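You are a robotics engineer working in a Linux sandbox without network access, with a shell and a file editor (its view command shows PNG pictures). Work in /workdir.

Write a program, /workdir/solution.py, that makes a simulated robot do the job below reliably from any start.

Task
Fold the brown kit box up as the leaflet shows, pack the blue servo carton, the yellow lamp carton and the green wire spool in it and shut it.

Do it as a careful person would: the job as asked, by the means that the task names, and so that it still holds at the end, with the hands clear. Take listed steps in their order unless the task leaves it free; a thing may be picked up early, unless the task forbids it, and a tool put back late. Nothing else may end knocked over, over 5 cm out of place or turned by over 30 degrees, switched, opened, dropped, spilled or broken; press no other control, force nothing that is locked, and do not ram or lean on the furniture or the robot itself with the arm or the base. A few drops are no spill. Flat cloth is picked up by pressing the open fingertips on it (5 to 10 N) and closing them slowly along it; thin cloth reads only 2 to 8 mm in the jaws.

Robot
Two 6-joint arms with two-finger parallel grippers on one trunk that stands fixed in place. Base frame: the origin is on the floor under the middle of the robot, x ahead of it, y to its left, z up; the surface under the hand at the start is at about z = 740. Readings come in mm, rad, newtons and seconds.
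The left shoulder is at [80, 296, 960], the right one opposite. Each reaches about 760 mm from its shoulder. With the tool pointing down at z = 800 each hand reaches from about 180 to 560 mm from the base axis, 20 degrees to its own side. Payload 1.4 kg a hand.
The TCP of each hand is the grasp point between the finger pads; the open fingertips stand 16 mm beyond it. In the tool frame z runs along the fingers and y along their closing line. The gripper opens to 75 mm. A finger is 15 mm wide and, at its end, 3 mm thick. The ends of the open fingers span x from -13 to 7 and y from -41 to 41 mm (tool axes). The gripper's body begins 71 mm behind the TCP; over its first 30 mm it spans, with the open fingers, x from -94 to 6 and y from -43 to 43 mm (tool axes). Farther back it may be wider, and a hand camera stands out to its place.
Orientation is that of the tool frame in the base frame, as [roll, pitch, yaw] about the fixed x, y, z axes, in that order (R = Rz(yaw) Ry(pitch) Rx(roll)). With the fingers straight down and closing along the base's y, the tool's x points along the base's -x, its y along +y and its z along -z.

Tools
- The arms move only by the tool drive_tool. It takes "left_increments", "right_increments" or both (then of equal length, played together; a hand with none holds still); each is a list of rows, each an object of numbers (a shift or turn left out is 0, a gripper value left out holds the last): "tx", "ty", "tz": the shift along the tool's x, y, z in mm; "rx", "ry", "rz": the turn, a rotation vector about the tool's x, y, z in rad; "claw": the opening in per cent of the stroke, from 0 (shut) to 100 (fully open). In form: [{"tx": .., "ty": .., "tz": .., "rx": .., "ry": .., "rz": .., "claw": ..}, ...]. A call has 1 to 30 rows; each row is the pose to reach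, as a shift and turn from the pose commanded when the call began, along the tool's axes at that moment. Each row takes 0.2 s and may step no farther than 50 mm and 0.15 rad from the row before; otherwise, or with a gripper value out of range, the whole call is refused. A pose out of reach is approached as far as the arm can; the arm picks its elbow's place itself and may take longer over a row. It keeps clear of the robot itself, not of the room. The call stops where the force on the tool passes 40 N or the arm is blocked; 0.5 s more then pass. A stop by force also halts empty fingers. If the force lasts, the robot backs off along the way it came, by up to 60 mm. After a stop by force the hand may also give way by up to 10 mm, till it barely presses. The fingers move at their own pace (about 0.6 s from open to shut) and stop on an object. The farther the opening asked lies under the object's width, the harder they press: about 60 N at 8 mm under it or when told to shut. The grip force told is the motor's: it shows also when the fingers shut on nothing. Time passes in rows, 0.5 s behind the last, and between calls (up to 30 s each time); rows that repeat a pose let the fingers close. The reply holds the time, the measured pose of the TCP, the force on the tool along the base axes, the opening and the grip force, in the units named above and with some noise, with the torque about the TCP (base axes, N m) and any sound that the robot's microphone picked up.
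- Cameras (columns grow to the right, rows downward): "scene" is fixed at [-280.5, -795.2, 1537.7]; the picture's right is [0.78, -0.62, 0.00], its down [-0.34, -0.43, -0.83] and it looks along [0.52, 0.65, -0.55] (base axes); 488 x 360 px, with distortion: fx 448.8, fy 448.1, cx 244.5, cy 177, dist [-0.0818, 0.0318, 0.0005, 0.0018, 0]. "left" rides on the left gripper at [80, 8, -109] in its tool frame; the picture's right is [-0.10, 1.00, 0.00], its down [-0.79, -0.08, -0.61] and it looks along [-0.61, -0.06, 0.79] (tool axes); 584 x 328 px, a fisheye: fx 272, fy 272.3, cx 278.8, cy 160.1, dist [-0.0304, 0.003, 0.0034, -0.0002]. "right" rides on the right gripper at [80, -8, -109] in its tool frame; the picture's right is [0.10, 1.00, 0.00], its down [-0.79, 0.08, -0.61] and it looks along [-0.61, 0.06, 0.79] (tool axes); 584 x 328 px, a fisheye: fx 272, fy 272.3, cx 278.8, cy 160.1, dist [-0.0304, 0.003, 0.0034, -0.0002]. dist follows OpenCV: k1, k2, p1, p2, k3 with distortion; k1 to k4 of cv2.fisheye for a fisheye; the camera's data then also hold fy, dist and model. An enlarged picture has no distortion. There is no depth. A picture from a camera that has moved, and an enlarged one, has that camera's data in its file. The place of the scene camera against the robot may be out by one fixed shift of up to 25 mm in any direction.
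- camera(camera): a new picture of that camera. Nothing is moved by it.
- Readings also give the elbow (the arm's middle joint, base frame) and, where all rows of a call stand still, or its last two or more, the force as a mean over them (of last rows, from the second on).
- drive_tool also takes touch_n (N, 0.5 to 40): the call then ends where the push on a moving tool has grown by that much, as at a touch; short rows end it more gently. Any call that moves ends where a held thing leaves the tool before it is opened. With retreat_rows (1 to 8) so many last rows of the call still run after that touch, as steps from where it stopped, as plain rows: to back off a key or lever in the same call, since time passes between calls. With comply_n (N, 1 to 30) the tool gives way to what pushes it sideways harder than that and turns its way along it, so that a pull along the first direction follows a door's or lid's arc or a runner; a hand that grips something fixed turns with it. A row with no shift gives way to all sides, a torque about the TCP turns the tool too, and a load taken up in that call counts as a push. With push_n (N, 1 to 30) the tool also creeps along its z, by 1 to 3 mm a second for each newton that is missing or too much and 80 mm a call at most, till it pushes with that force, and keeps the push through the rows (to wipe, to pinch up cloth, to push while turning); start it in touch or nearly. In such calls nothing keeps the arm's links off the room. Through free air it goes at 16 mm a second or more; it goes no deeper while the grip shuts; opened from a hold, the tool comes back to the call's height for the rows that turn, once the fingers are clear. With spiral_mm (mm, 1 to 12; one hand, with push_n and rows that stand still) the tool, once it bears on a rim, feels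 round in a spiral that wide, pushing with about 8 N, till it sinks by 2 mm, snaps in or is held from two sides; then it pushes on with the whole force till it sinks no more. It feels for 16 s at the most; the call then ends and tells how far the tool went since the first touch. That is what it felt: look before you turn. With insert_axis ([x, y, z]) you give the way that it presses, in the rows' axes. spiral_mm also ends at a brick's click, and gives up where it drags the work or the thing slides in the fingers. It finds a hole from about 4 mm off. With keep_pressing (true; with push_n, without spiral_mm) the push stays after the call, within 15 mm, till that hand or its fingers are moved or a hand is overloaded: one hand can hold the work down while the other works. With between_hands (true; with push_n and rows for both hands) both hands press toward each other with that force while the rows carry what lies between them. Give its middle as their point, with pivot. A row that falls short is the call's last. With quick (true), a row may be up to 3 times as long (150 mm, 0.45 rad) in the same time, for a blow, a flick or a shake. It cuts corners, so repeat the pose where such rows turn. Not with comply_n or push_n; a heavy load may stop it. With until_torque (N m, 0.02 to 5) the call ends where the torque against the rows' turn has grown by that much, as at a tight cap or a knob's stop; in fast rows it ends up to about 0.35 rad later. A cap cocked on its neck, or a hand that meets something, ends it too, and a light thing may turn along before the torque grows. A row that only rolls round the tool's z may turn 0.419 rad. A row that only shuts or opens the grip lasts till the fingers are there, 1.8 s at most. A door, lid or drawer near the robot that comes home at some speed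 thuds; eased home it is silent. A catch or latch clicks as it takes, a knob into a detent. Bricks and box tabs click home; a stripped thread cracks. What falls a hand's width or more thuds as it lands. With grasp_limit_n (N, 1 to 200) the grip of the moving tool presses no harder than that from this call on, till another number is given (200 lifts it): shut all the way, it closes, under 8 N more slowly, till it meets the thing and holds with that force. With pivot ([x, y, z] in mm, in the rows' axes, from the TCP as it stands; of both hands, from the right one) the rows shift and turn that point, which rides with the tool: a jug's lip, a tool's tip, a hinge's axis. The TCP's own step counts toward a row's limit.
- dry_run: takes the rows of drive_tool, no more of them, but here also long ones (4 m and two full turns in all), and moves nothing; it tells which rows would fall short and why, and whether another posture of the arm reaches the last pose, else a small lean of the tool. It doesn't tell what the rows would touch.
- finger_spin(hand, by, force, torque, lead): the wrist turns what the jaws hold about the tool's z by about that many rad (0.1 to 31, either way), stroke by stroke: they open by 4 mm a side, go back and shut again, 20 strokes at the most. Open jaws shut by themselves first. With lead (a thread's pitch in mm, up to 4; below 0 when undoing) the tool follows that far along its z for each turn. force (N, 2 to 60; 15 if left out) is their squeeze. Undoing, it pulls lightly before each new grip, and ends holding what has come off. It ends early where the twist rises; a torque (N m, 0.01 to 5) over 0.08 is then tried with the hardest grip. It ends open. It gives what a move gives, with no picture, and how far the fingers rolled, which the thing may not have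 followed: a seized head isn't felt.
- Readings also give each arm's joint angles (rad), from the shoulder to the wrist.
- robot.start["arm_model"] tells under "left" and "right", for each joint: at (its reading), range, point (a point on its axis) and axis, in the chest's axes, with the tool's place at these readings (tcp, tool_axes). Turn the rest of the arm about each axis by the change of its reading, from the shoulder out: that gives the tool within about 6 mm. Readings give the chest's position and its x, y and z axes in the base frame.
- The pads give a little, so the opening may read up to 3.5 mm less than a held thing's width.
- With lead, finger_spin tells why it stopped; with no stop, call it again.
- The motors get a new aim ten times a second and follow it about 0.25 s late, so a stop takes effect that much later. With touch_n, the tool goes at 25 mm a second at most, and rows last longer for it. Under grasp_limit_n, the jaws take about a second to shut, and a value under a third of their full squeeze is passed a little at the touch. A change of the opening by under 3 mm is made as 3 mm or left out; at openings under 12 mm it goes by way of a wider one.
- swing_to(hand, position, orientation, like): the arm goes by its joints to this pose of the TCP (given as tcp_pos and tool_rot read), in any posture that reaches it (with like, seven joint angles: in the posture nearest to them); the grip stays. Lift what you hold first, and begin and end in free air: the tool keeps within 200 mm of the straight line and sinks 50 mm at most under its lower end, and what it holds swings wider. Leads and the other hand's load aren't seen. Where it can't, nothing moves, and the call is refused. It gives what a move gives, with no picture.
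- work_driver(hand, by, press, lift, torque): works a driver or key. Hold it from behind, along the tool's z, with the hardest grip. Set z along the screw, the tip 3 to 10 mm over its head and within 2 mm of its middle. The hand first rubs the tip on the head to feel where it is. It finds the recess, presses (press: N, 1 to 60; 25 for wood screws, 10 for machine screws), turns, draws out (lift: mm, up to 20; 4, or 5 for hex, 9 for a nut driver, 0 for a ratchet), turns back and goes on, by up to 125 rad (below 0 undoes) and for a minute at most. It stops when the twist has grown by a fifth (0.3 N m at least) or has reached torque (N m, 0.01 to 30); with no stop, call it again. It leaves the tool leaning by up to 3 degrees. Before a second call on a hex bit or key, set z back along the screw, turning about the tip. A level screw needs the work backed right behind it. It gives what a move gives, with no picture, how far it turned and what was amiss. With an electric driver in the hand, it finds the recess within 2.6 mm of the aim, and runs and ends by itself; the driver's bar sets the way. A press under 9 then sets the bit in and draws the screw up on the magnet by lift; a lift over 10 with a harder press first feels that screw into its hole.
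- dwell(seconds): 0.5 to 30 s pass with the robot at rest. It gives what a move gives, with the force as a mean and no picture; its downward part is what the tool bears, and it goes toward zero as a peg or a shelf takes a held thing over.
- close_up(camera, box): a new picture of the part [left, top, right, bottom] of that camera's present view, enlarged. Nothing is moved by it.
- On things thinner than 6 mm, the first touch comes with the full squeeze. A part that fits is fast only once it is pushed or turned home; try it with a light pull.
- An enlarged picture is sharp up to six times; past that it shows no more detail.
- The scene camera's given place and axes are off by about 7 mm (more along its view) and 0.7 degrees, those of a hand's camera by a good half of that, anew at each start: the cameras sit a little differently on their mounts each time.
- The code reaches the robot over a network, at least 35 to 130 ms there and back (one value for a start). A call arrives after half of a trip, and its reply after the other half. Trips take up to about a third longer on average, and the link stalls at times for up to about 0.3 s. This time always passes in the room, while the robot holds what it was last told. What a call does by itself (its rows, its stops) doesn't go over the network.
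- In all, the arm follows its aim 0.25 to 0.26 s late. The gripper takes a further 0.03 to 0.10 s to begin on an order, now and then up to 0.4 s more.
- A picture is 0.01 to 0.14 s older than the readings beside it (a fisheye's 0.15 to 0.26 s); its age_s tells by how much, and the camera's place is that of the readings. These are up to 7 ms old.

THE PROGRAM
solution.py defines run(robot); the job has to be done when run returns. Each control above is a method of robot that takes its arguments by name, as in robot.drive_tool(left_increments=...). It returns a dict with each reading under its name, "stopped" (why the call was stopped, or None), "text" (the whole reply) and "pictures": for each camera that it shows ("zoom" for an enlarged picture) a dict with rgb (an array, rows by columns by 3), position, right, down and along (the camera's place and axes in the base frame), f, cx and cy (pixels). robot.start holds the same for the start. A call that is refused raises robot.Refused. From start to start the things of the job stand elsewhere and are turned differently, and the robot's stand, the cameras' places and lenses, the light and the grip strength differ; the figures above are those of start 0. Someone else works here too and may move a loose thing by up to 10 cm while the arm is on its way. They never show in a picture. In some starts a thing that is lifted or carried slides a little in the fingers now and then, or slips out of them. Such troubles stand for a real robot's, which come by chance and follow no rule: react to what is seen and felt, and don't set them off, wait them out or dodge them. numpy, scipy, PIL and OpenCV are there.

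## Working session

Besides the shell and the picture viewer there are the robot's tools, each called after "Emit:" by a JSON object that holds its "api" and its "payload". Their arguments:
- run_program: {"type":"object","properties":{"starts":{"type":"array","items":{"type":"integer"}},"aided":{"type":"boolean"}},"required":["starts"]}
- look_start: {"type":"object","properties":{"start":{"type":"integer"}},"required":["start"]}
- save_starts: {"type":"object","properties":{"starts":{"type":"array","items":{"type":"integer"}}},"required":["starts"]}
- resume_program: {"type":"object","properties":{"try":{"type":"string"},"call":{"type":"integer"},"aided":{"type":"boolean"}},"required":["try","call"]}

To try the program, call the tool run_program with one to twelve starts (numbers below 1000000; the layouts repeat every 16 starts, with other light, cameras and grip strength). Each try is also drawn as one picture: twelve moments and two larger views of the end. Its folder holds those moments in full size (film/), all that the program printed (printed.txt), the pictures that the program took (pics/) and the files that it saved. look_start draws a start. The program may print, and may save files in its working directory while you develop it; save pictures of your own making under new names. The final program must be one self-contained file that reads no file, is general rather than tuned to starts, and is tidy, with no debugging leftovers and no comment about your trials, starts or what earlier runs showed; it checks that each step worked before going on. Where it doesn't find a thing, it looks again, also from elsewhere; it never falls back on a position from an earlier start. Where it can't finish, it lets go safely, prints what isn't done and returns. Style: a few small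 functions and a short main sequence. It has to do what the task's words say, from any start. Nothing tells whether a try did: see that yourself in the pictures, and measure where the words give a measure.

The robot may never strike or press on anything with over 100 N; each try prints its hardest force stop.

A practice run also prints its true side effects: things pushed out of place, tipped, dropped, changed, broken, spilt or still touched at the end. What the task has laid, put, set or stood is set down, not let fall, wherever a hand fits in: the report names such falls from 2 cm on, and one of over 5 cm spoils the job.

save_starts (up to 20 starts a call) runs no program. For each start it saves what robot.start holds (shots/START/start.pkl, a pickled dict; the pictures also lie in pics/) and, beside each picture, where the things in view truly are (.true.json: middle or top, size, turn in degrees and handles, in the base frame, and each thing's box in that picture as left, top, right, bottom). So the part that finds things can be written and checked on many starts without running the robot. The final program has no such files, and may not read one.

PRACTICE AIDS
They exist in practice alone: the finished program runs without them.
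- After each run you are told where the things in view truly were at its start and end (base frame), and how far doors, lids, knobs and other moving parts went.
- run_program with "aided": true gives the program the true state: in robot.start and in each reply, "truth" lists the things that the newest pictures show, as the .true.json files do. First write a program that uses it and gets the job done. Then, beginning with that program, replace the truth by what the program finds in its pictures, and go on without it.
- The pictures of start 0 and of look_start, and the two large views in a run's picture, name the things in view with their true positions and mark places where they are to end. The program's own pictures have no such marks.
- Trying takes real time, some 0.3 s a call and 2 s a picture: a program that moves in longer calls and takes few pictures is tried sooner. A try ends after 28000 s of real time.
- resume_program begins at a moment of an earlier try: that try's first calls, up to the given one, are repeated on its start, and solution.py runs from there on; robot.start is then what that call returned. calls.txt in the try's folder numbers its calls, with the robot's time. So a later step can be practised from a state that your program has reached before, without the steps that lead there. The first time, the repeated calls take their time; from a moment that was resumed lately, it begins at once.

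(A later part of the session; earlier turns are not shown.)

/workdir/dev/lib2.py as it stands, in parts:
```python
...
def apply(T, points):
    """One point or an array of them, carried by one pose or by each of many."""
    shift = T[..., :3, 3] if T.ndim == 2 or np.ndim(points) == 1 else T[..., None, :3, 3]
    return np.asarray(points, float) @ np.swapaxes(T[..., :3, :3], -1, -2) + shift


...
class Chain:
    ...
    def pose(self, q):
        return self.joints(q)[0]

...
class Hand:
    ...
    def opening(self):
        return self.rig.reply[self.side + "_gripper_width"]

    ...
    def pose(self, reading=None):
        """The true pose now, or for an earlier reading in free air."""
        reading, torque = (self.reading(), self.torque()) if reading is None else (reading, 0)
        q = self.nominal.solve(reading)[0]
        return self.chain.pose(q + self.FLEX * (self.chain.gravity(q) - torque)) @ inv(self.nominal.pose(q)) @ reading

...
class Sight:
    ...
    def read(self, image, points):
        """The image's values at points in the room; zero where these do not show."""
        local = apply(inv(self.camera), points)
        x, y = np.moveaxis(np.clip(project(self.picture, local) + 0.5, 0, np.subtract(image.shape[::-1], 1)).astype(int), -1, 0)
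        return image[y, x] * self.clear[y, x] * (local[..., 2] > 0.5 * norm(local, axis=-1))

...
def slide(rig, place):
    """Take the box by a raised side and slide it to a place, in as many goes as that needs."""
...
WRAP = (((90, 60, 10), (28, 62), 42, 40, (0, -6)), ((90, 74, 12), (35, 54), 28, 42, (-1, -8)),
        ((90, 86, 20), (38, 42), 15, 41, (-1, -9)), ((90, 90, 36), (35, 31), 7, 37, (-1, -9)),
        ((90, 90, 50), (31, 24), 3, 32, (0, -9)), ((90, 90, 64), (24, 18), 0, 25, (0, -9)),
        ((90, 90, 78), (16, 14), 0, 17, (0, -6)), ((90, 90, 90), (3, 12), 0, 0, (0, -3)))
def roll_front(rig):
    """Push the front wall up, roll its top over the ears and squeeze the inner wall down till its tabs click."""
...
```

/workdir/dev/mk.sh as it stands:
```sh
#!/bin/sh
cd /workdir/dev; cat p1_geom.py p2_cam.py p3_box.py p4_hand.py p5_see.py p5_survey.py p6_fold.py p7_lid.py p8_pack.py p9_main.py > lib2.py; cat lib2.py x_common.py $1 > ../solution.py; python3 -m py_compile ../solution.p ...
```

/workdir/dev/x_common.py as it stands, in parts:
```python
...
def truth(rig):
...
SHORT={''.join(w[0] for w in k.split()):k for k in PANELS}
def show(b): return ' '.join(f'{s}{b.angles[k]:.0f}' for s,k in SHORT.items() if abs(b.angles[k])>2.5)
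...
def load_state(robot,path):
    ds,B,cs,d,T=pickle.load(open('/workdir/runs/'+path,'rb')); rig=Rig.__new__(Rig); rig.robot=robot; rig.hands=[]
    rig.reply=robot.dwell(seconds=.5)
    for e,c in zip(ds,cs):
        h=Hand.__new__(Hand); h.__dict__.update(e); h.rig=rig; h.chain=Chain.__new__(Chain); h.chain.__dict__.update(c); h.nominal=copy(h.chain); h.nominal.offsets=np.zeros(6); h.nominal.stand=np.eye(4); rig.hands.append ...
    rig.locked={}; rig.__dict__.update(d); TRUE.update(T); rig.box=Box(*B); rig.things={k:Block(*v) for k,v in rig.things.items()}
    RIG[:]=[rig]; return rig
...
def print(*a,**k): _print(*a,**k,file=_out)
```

```bash
cd /workdir/dev; grep -v "see" ../runs/061_start3/dev.txt | cut -c1-140 | head -40; awk '/^ROLL/{n++} n>=1' ../runs/059_start0/dev.txt | grep -v '^    see\|SAYS' | cut -c1-150 | awk '/MARK front/{exit} {print}' | head -32
```

```text
ROLL
  plan (395,-137,163) 0.13 left way None
  hold right [-46.7  32.2   3.4] [-0.1, -0.15, -0.98]
  work left [[0.85, 0.35, -0.39], [-0.53, 0.57, -0.63], [18.39, -206.94, 27.44]]
     . [0. 0. 0.] [0. 0. 0.] lag[-1.6  0.   1.6] [-0.   0.1 -0. ]   
     . [0. 0. 0.] [-0.  -0.   0.1] lag[0.1 0.7 0.2] [ 0.6 -0.4 -0.4]   
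     . [0. 0. 0.] [-0.1  0.1  0.1] lag[ 1.1 -0.3 -1. ] [ 0.4  0.  -0.4]   
     . [0.  1.5 0.7] [-0.   0.   0.1] lag[ 2.1 -1.5 -4.9] [ 0.4 -0.3 -0.4]   fw4 wt43 iw10
     . [0. 2. 1.] [-0.2  0.2 -0.6] lag[0.8 2.  5.2] [ 0.7 -0.5 -0.4] w20  fw15 wt45 iw11
     . [0. 2. 1.] [ 0.5 -0.3  0.4] lag[ 1.4  0.5 -3. ] [ 0.4 -0.3 -0.3] w58  fw37 wt46 iw11
     . [0.  1.5 0. ] [ 0.2  0.1 -0.1] lag[ 2.6 -0.8 -5.9] [ 0.4 -0.5 -0.3] w66  fw56 wt52 iw13 rfe83
     . [0.  1.5 0. ] [ 0.   0.4 -0.7] lag[ 2.7 -1.7 -6.1] [ 0.5 -0.5 -0.4] w67  fw57 wt52 iw13 rfe83
     . [ 0.  2. -1.] [ 0.   0.4 -1.2] lag[ 2.8 -0.7 -2.8] [ 0.6 -0.4 -0.3] w54  fw65 wt56 iw15 rfe84
     . [ 0.  3. -2.] [ 0.3  0.1 -1.2] lag[ 2.4 -2.4 -2.3] [ 1.  -0.5 -0.5] w45  fw72 wt59 iw15 rfe86
     . [ 0.   4.5 -2.5] [ 0.9 -0.6 -0.9] lag[ 1.6 -3.3 -1.9] [ 1.2 -0.5 -0.4] w36  fw86 wt51 iw12 rfe91
     . [ 0.   5.5 -4. ] [ 1.5 -1.4 -0.5] lag[ 0.6 -2.  -1.4] [ 1.6 -0.2 -0.6] w29  fw92 wt51 iw11 rfe100 lfe102
     . [  0.   3. -10.] [ 1.7 -1.8 -0.3] lag[ 2.2 -0.2 -4.2] [ 1.1 -0.4 -0.6] w24  fw92 wt60 iw13 rfe102 lfe104
     . [  0.   2. -15.] [ 1.4 -1.5 -0.9] lag[ 1.3  0.3 -6.4] [ 0.4 -0.2 -0.4] w24  fw92 wt61 iw13 rfe103 lfe104
     . [  0.   2. -15.] [ 0.4 -0.4 -2.4] lag[ 0.4  0.3 -6.1] [ 0.4 -0.6 -0.2] w24  fw92 wt62 iw13 rfe103 lfe104
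     . [  0.   0. -13.] [-0.7  0.7 -4. ] lag[  1.    6.  -11.5] [ 0.1 -0.4 -0.3] w27  fw92 wt63 iw15 rfe104 lfe104
     . [ -0.  -1. -11.] [-2.   1.9 -5.3] lag[ -0.1   9.2 -17.2] [ 0.1 -0.2 -0.4] w26  fw92 wt65 iw16 rfe104 lfe104
     . [  0.   0. -10.] [-2.4  2.1 -5.1] lag[ -1.2   9.4 -24.4] [-0.  -0.3 -0.5] w26  fw92 wt67 iw18 rfe104 lfe105
     . [ 0.  0. -9.] [-2.6  1.9 -5.1] lag[ -1.3   5.6 -30.5] [-0.  -0.2 -0.4] w22  fw91 wt71 iw18 rs86 rfe104 lfe105
     . [ 0.  0. -6.] [-2.8  1.5 -5.1] lag[  1.1   3.  -39. ] [ 0.2 -0.  -0.5] w19  fw91 wt74 iw17 rs87 rfe104 ls87 lfe105
     . squeezed   fw91 wt77 iw12 rs87 rfe104 ls87 lfe105
     . eased 13   fw91 wt78 iw12 rs87 rfe104 ls87 lfe105
     . eased 10   fw91 wt79 iw12 rs88 rfe104 ls88 lfe105
     . eased 8   fw91 wt80 iw12 rs88 rfe104 ls88 lfe106
     . eased 6   fw91 wt82 iw11 rs89 rfe104 ls89 lfe106
after roll fw52 wt49 iw6 rs84 rfe91 rbe94 ls84 lfe90 lbe86
DONE fw52 wt49 iw6 rs84 rfe91 rbe94 ls84 lfe90 lbe86
MARK end 831.2 (392,-138,163) fw48 wt10 iw122 rs85 rfe93 rbe94 ls84 lfe92 lbe87
ROLL
  plan (395,-84,198) -0.27 left way None
  hold right [26.2 -7.8  2.9] [-0.17, -0.29, -0.94]
  work left [[0.98, -0.14, 0.15], [0.21, 0.65, -0.73], [-10.5, -207.31, 27.86]]
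     . [0. 0. 0.] [0. 0. 0.] lag[-2.2 -1.2  0.1] [-0. -0. -0.]   
     . [0. 0. 0.] [-0.3 -0.5  0.3] lag[-3.5 -0.4  0.6] [-0.2  0.1  0.1]   
     . [0. 0. 0.] [-0.6 -0.9  0.6] lag[0.5 0.  0.4] [-0.3  0.1  0. ]   wt28
     . [0.  1.5 0.7] [-0.5 -0.9  0.7] lag[ 1.  -3.6 -4.5] [-0.1 -0.2 -0.1]   fw7 wt44 iw7
     . [0. 2. 1.] [-0.5 -1.2  0.3] lag[0.7 0.8 3.2] [ 0.1 -0.2 -0.1]   fw17 wt44 iw7
     . [0. 2. 1.] [-0.5 -1.4  0.8] lag[ 0.2  0.6 -0.8] [ 0.1 -0.2 -0.1] w25  fw39 wt47 iw8
     . [0.  1.5 0. ] [-0.4 -1.1  0.6] lag[-0.2  0.2 -2.6] [-0.1  0.4 -0.1] w50  fw58 wt47 iw8
     . [ 0.   1.5 -1.8] [-0.4 -0.7  0.1] lag[-0.3 -1.6 -2.7] [-0.  -0.2 -0.1] w46  fw74 wt49 iw8
     . [ 0.   2.  -2.5] [-0.5 -0.9 -0.1] lag[ 0.  -1.4 -1.4] [-0.1 -0.2  0. ] w44  fw81 wt50 iw9
     . [ 0.   3.5 -3. ] [-0.5 -1.1 -0.2] lag[ 0.3 -4.  -0. ] [ 0.2 -0.4  0.2] w44  fw91 wt47 iw8 lfe94
     . [ 0.  5. -4.] [-0.6 -2.3  0.4] lag[ 0.4 -1.   1.1] [-0.2 -0.4 -0. ] w41  fw91 wt55 iw9 rfe99 lfe100
     . [ 0.  4. -6.] [-0.6 -2.8  0.8] lag[ 0.4 -0.8  1.9] [ 0.2 -0.2  0.1] w41  fw91 wt59 iw10 rfe101 lfe103
     . [ 0.  0. -6.] [-0.6 -3.3  1.2] lag[1.4 1.3 0.6] [-0.7  1.3 -0. ] w41  fw90 wt63 iw11 rfe99 lfe97
     . [-0. -1. -8.] [-0.5 -3.   1.1] lag[-0.1  9.5 -0.7] [-0.9  1.7 -0.1] w41  fw91 wt71 iw16 rs86 rfe101 lfe99
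     . [-0. -1. -8.] [-0.3 -1.5  0.1] lag[0.1 8.8 3.8] [-0.7  0.9 -0. ] w41  fw91 wt83 iw14 rs89 rfe101 ls89 lfe99
     . [-0. -1. -9.] [-0.1 -0.5 -0.1] lag[-0.1 11.2 -5.7] [-0.7  1.2 -0.2] w40  fw91 wt86 iw16 rs90 rfe101 ls90 lfe99
     . [-0. -1. -9.] [ 0.2  1.1 -1.7] lag[-0.6 12.  -4. ] [ 0.  -0.3 -0. ] w40  fw91 wt89 iw17 rs91 rfe100 ls90 lfe98
     . [-0. -1. -9.] [ 0.5  2.6 -3.1] lag[-0.5 -0.2 27.2] [-0.1 -0.1 -0.1] w37  fw90 wt97 iw47 rs91 ls91 lfe92
     . [-0. -1. -9.] [-0.   1.5  1.2] lag[ 0.4  0.9 25.6] [-0.5  0.4  0.2] w37  fw89 wt97 iw47 rs91 ls91 lfe92
     . [ 0.  0. -9.] [-0.4  0.5  5.1] lag[-2.5  1.7 21.6] [-0.2 -0.2  0.1] w33  fw88 wt97 iw52 rs91 rfe90 ls91
     . [ 0.  0. -9.] [-0.7 -0.   6. ] lag[0. 0. 0.] [-0.6 -1.2  1.6] w25 stopped in row 1 (left hand):  fw89 wt93 iw67 rs91 rfe90 ls91
     . [ 0.  0. -6.] [-0.7 -0.   6. ] lag[ 1.4 -1.2 10. ] [-2.   0.  -0.2] w18  fw89 wt77 iw92 rs88 rfe90 ls88
     . squeezed w8  fw90 wt69 iw111 rs88 rfe90 ls88
     . eased 13 w9  fw90 wt71 iw109 rs88 rfe90 ls88
     . eased 10 w9  fw90 wt74 iw106 rs88 rfe90 ls88
     . eased 8 w9  fw90 wt74 iw106 rs88 rfe90 ls88
     . eased 6 w9  fw90 wt76 iw104 rs89 rfe90 ls89
```

```bash
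cd /workdir/dev; cat > x28.py <<'E'
def variant():
    p='/workdir/dev/counter'; n=int(open(p).read()); open(p,'w').write(str(n+1)); return n
def trace(h,tag):
    t=truth(h.rig); a=t.angles; T=inv(h.rig.box.pose)@h.pose(); s=np.sign(T[1,1]); tip=apply(T,(-1,s*h.opening()/2,16))+(0,81.5,0)
    if a['front wall']>75: print('  F',f"t{h.rig.reply['clock']:.0f} w{h.opening():.0f}",' '.join(f'{s}{a[SHORT[s]]:.0f}' for s in('fw','wt','iw','rfe','lfe')),f"s{a['right side']:.1f}",tip.round(),tag[:22],'STOP'*bool(h.rig.reply['stopped']))
def main(robot):
    global WRAP
    v=variant(); print('variant',v)
    rig=load_state(robot,'059_start3/pried.pkl')
    if v in (0,2): slide(rig,np.array((400,-50,188.)))
    if v in (1,2): WRAP=(((90,60,10),(24,60),42,37,(1,-8)),*[((90,74,12),(23,53),38,35,(2,-14))]*7,)+WRAP[1:]
    roll_front(rig); print('after roll',show(truth(rig)))
E
echo 0 > counter; ./mk.sh x28.py
```

```text
(no output)
```

Emit:
{"api": "resume_program", "payload": {"try": "059_start3", "call": 360, "aided": true}}

```text
start 3: the program ran to its end; ended at 850 s after 65 calls; force stops 0; side effects: none; picture: runs/065_start3/film.png
truly, at the start (base frame, mm): brown kit box middle [404.0, -113.0, 741.0], turned 167.0 degrees; blue servo carton middle [562.0, 172.0, 751.0], turned -151.0 degrees; brown kit box inside top [404.0, -115.0, 743.0], turned 167.0 degrees; yellow lamp carton middle [562.0, 286.0, 750.0], turned 54.0 degrees; green wire spool middle [420.0, 173.0, 751.0], turned -69.0 degrees; brown kit box right side middle [292.0, -87.0, 741.0], turned to 0.0 degrees (shut 90.0, open 0.0); brown kit box right front ear middle [317.0, 18.0, 741.0], turned to -0.0 degrees (shut 90.0, open 0.0); brown kit box front wall middle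 [429.0, -10.0, 741.0], turned to -0.0 degrees (shut 90.0, open 0.0); brown kit box right back ear middle [268.0, -189.0, 741.0], turned to 0.0 degrees (shut 90.0, open 0.0); brown kit box wall top middle [435.0, 16.0, 741.0], turned to -0.0 degrees (shut 90.0, open 0.0); brown kit box back wall middle [380.0, -216.0, 741.0], turned to -0.0 degrees (shut 90.0, open 0.0); brown kit box inner wall middle [441.0, 43.0, 741.0], turned to 0.0 degrees (shut 90.0, open 0.0); brown kit box left side middle [517.0, -140.0, 741.0], turned to 0.0 degrees (shut 90.0, open 0.0); brown kit box left front ear middle [542.0, -35.0, 741.0], turned to -0.0 degrees (shut 90.0, open 0.0); brown kit box right lid wing middle [254.0, -293.0, 741.0], turned to 0.0 degrees (shut 90.0, open 0.0); brown kit box left back ear middle [493.0, -242.0, 741.0], turned to 0.0 degrees (shut 90.0, open 0.0)
truly, at the end (base frame, mm): brown kit box middle [383.0, -78.0, 741.0], turned 164.0 degrees; blue servo carton middle [562.0, 172.0, 751.0], turned -151.0 degrees; brown kit box inside top [382.0, -80.0, 743.0], turned 164.0 degrees; yellow lamp carton middle [562.0, 286.0, 750.0], turned 54.0 degrees; green wire spool middle [420.0, 173.0, 751.0], turned -69.0 degrees; brown kit box wall top middle [405.0, -3.0, 790.0], turned to 80.5 degrees (shut 90.0, open 0.0); brown kit box right front ear middle [344.0, 14.0, 766.0], turned to 89.6 degrees (shut 90.0, open 0.0); brown kit box front wall middle [405.0, 0.0, 766.0], turned to 89.5 degrees (shut 90.0, open 0.0); brown kit box inner wall middle [403.0, -7.0, 767.0], turned to 98.5 degrees (shut 90.0, open 0.0); brown kit box left back ear middle [423.0, -173.0, 766.0], turned to 86.3 degrees (shut 90.0, open 0.0); brown kit box left side middle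 [471.0, -104.0, 766.0], turned to 88.7 degrees (shut 90.0, open 0.0); brown kit box right back ear middle [299.0, -134.0, 766.0], turned to 94.3 degrees (shut 90.0, open 0.0); brown kit box back wall middle [354.0, -180.0, 742.0], turned to 0.1 degrees (shut 90.0, open 0.0); brown kit box right side middle [294.0, -53.0, 766.0], turned to 88.7 degrees (shut 90.0, open 0.0); brown kit box lid middle [326.0, -277.0, 742.0], turned to -0.1 degrees (shut 90.0, open 0.0); brown kit box left lid wing middle [427.0, -309.0, 742.0], turned to 0.3 degrees (shut 90.0, open 0.0)
truly, parts that move: brown kit box right side turns from 90 (shut) to 0 (open) degrees: 0 at the start, 0 to 91.3 on the way, 88.7 at the end; brown kit box right front ear turns from 90 (shut) to 0 (open) degrees: -0 at the start, -0 to 98.7 on the way, 89.6 at the end; brown kit box front wall turns from 90 (shut) to 0 (open) degrees: -0 at the start, -0.1 to 91.3 on the way, 89.5 at the end; brown kit box right back ear turns from 90 (shut) to 0 (open) degrees: 0 at the start, 0 to 94.3 on the way, 94.3 at the end; brown kit box wall top turns from 90 (shut) to 0 (open) degrees: -0 at the start, -0 to 98.2 on the way, 80.5 at the end; brown kit box back wall turns from 90 (shut) to 0 (open) degrees: -0 at the start, -0.2 to 0.1 on the way, 0.1 at the end; brown kit box inner wall turns from 90 (shut) to 0 (open) degrees: 0 at the start, 0 to 109.5 on the way, 98.5 at the end; brown kit box left side turns from 90 (shut) to 0 (open) degrees: 0 at the start, 0 to 90.8 on the way, 88.7 at the end
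```

Emit:
{"api": "resume_program", "payload": {"try": "059_start3", "call": 360, "aided": true}}

```text
start 3: the program ran to its end; ended at 745 s after 25 calls; force stops 0; side effects: kit box inner is still touched; picture: runs/066_start3/film.png
truly, at the start (base frame, mm): brown kit box middle [404.0, -113.0, 741.0], turned 167.0 degrees; blue servo carton middle [562.0, 172.0, 751.0], turned -151.0 degrees; brown kit box inside top [404.0, -115.0, 743.0], turned 167.0 degrees; yellow lamp carton middle [562.0, 286.0, 750.0], turned 54.0 degrees; green wire spool middle [420.0, 173.0, 751.0], turned -69.0 degrees; brown kit box right side middle [292.0, -87.0, 741.0], turned to 0.0 degrees (shut 90.0, open 0.0); brown kit box right front ear middle [317.0, 18.0, 741.0], turned to -0.0 degrees (shut 90.0, open 0.0); brown kit box front wall middle [429.0, -10.0, 741.0], turned to -0.0 degrees (shut 90.0, open 0.0); brown kit box right back ear middle [268.0, -189.0, 741.0], turned to 0.0 degrees (shut 90.0, open 0.0); brown kit box wall top middle [435.0, 16.0, 741.0], turned to -0.0 degrees (shut 90.0, open 0.0); brown kit box back wall middle [380.0, -216.0, 741.0], turned to -0.0 degrees (shut 90.0, open 0.0); brown kit box inner wall middle [441.0, 43.0, 741.0], turned to 0.0 degrees (shut 90.0, open 0.0); brown kit box left side middle [517.0, -140.0, 741.0], turned to 0.0 degrees (shut 90.0, open 0.0); brown kit box left front ear middle [542.0, -35.0, 741.0], turned to -0.0 degrees (shut 90.0, open 0.0); brown kit box right lid wing middle [254.0, -293.0, 741.0], turned to 0.0 degrees (shut 90.0, open 0.0); brown kit box left back ear middle [493.0, -242.0, 741.0], turned to 0.0 degrees (shut 90.0, open 0.0)
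truly, at the end (base frame, mm): brown kit box middle [401.0, -138.0, 741.0], turned 162.0 degrees; blue servo carton middle [562.0, 172.0, 751.0], turned -151.0 degrees; brown kit box inside top [400.0, -140.0, 743.0], turned 162.0 degrees; yellow lamp carton middle [562.0, 286.0, 750.0], turned 54.0 degrees; green wire spool middle [420.0, 173.0, 751.0], turned -69.0 degrees; brown kit box wall top middle [425.0, -63.0, 791.0], turned to 61.2 degrees (shut 90.0, open 0.0); brown kit box inner wall middle [417.0, -87.0, 801.0], turned to 10.1 degrees (shut 90.0, open 0.0); brown kit box front wall middle [426.0, -60.0, 766.0], turned to 89.4 degrees (shut 90.0, open 0.0); brown kit box right front ear middle [362.0, -47.0, 768.0], turned to 95.2 degrees (shut 90.0, open 0.0); brown kit box left back ear middle [441.0, -235.0, 768.0], turned to 86.3 degrees (shut 90.0, open 0.0); brown kit box left side middle [490.0, -167.0, 766.0], turned to 84.7 degrees (shut 90.0, open 0.0); brown kit box back wall middle [369.0, -239.0, 741.0], turned to 0.0 degrees (shut 90.0, open 0.0); brown kit box left front ear middle [485.0, -86.0, 768.0], turned to 94.7 degrees (shut 90.0, open 0.0); brown kit box right side middle [311.0, -110.0, 766.0], turned to 84.4 degrees (shut 90.0, open 0.0); brown kit box right back ear middle [314.0, -191.0, 768.0], turned to 94.3 degrees (shut 90.0, open 0.0); brown kit box lid middle [339.0, -335.0, 741.0], turned to -0.0 degrees (shut 90.0, open 0.0)
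truly, parts that move: brown kit box right side turns from 90 (shut) to 0 (open) degrees: 0 at the start, 0 to 87 on the way, 84.4 at the end; brown kit box right front ear turns from 90 (shut) to 0 (open) degrees: -0 at the start, -0 to 98.8 on the way, 95.2 at the end; brown kit box front wall turns from 90 (shut) to 0 (open) degrees: -0 at the start, -0.1 to 91.4 on the way, 89.4 at the end; brown kit box right back ear turns from 90 (shut) to 0 (open) degrees: 0 at the start, 0 to 94.3 on the way, 94.3 at the end; brown kit box wall top turns from 90 (shut) to 0 (open) degrees: -0 at the start, -0 to 75.3 on the way, 61.2 at the end; brown kit box back wall turns from 90 (shut) to 0 (open) degrees: -0 at the start, -0 to 0.1 on the way, 0 at the end; brown kit box inner wall turns from 90 (shut) to 0 (open) degrees: 0 at the start, 0 to 17.8 on the way, 10.1 at the end; brown kit box left side turns from 90 (shut) to 0 (open) degrees: 0 at the start, 0 to 86.9 on the way, 84.7 at the end
```

```bash
cd /workdir/dev; for r in 065 066; do grep -v "see\|plan\|hold" ../runs/${r}_start3/dev.txt | cut -c1-130 ; done
```

```text
variant 0
SLIDE [ 5. 87. 25.] right side right 0.94
ROLL
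SLIDE [-15. -36. -25.] right side left 0.95
  work left [[0.91, 0.27, -0.3], [-0.41, 0.61, -0.68], [-13.97, -207.14, 27.67]]
  F t817 w41 fw84 wt50 iw12 rfe88 lfe91 s82.1 [-22.  18.  71.] [ 0.   3.5 -3. ] [ 0.5 
  F t818 w41 fw91 wt49 iw11 rfe98 lfe99 s82.2 [-19.  24.  68.] [ 0.  5. -4.] [ 0.9 -0 
  F t819 w42 fw91 wt55 iw13 rfe99 lfe99 s82.2 [-19.  25.  65.] [ 0.  4. -6.] [ 1.1 -1 
  F t820 w42 fw88 wt60 iw15 rfe95 lfe94 s83.0 [-21.  22.  63.] [ 0.  0. -6.] [ 1.3 -1 
  F t822 w41 fw87 wt92 iw17 rfe93 lfe92 s90.3 [-20.  23.  47.] [-0. -1. -8.] [ 1.1 -1 
  F t822 w41 fw87 wt93 iw16 rfe92 lfe92 s90.4 [-20.  24.  47.] [-0. -1. -8.] [ 1.2 -0 
  F t824 w41 fw89 wt98 iw29 rfe92 lfe92 s91.3 [-14.  32.  33.] [-0. -1. -9.] [1.2 0.2 
  F t825 w41 fw89 wt98 iw28 rfe92 lfe92 s91.3 [-14.  33.  33.] [-0. -1. -9.] [1.4 0.2 
  F t826 w37 fw89 wt98 iw34 rfe92 lfe91 s91.3 [-13.  34.  29.] [-0. -1. -9.] [1.7 0.  
  F t826 w36 fw89 wt98 iw35 rfe92 lfe91 s91.3 [-13.  32.  27.] [-0. -1. -9.] [ 1.2 -0 
  F t828 w32 fw89 wt98 iw43 rfe91 lfe91 s91.3 [-11.  30.  24.] [ 0.  0. -9.] [0.9 0.  
  F t828 w32 fw89 wt98 iw45 rfe91 lfe91 s91.3 [-13.  29.  22.] [ 0.  0. -9.] [0.1 0.1 
  F t829 w23 fw89 wt98 iw60 rfe91 lfe90 s91.3 [-12.  20.  19.] [ 0.  0. -9.] [-0.4  0 
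  F t830 w25 fw89 wt98 iw59 rfe91 lfe90 s91.2 [-14.  21.  16.] [ 0.  0. -9.] [-1.1  0 
  F t832 w19 fw90 wt81 iw83 rfe90 lfe90 s88.7 [-14.  15.  17.] [ 0.  0. -6.] [-1.4  0 
  F t833 w19 fw90 wt82 iw83 rfe90 lfe90 s88.7 [-14.  15.  17.] [ 0.  0. -6.] [-2.1  0 
  F t835 w8 fw90 wt71 iw110 rfe90 lfe90 s88.4 [-14.   6.  16.] squeezed 
  SAYS 838.2 heard: click, click
  F t838 w9 fw90 wt81 iw100 rfe90 lfe90 s88.8 [-16.   7.  18.] eased 13 
after roll fw90 wt80 iw98 rs89 rfe90 rbe94 ls89 lfe90 lbe86
MARK end 849.7 (378,-84,163) fw80 wt90 iw90 rs90 rfe90 rbe95 ls90 lfe90 lbe87
variant 1
ROLL
  work left [[0.85, 0.35, -0.39], [-0.53, 0.57, -0.63], [18.39, -206.94, 27.44]]
  F t738 w44 fw76 wt52 iw13 rfe87 lfe91 s82.0 [ 7.  8. 73.] [ 0.   2.  -2.5] [ 0.  
  F t738 w44 fw86 wt50 iw13 rfe90 lfe91 s82.0 [10. 18. 71.] [ 0.   3.5 -3. ] [ 0.5 
  F t739 w41 fw91 wt47 iw12 rfe97 lfe99 s82.0 [11. 22. 69.] [ 0.  5. -4.] [ 1.1 -1 
  F t740 w41 fw91 wt54 iw14 rfe99 lfe101 s82.0 [10. 22. 65.] [ 0.  4. -6.] [ 1.2 -1 
  F t742 w38 fw90 wt59 iw15 rfe97 lfe97 s83.0 [ 9. 18. 62.] [ 0.  1. -8.] [ 1.5 -1 
  F t743 w36 fw90 wt75 iw18 rfe98 lfe97 s87.0 [11. 21. 55.] [  0.   2. -14.] [ 1.4 
  SAYS 743.9 stopped in row 1 (left hand): the arm was blocked (hand on something outside); the commanded pose is now the measured
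TROUBLE a hand was stopped
MARK end 745.1 (392,-140,163) wt27 rs83 rfe80 rbe96 ls84 lfe91 lbe87
```

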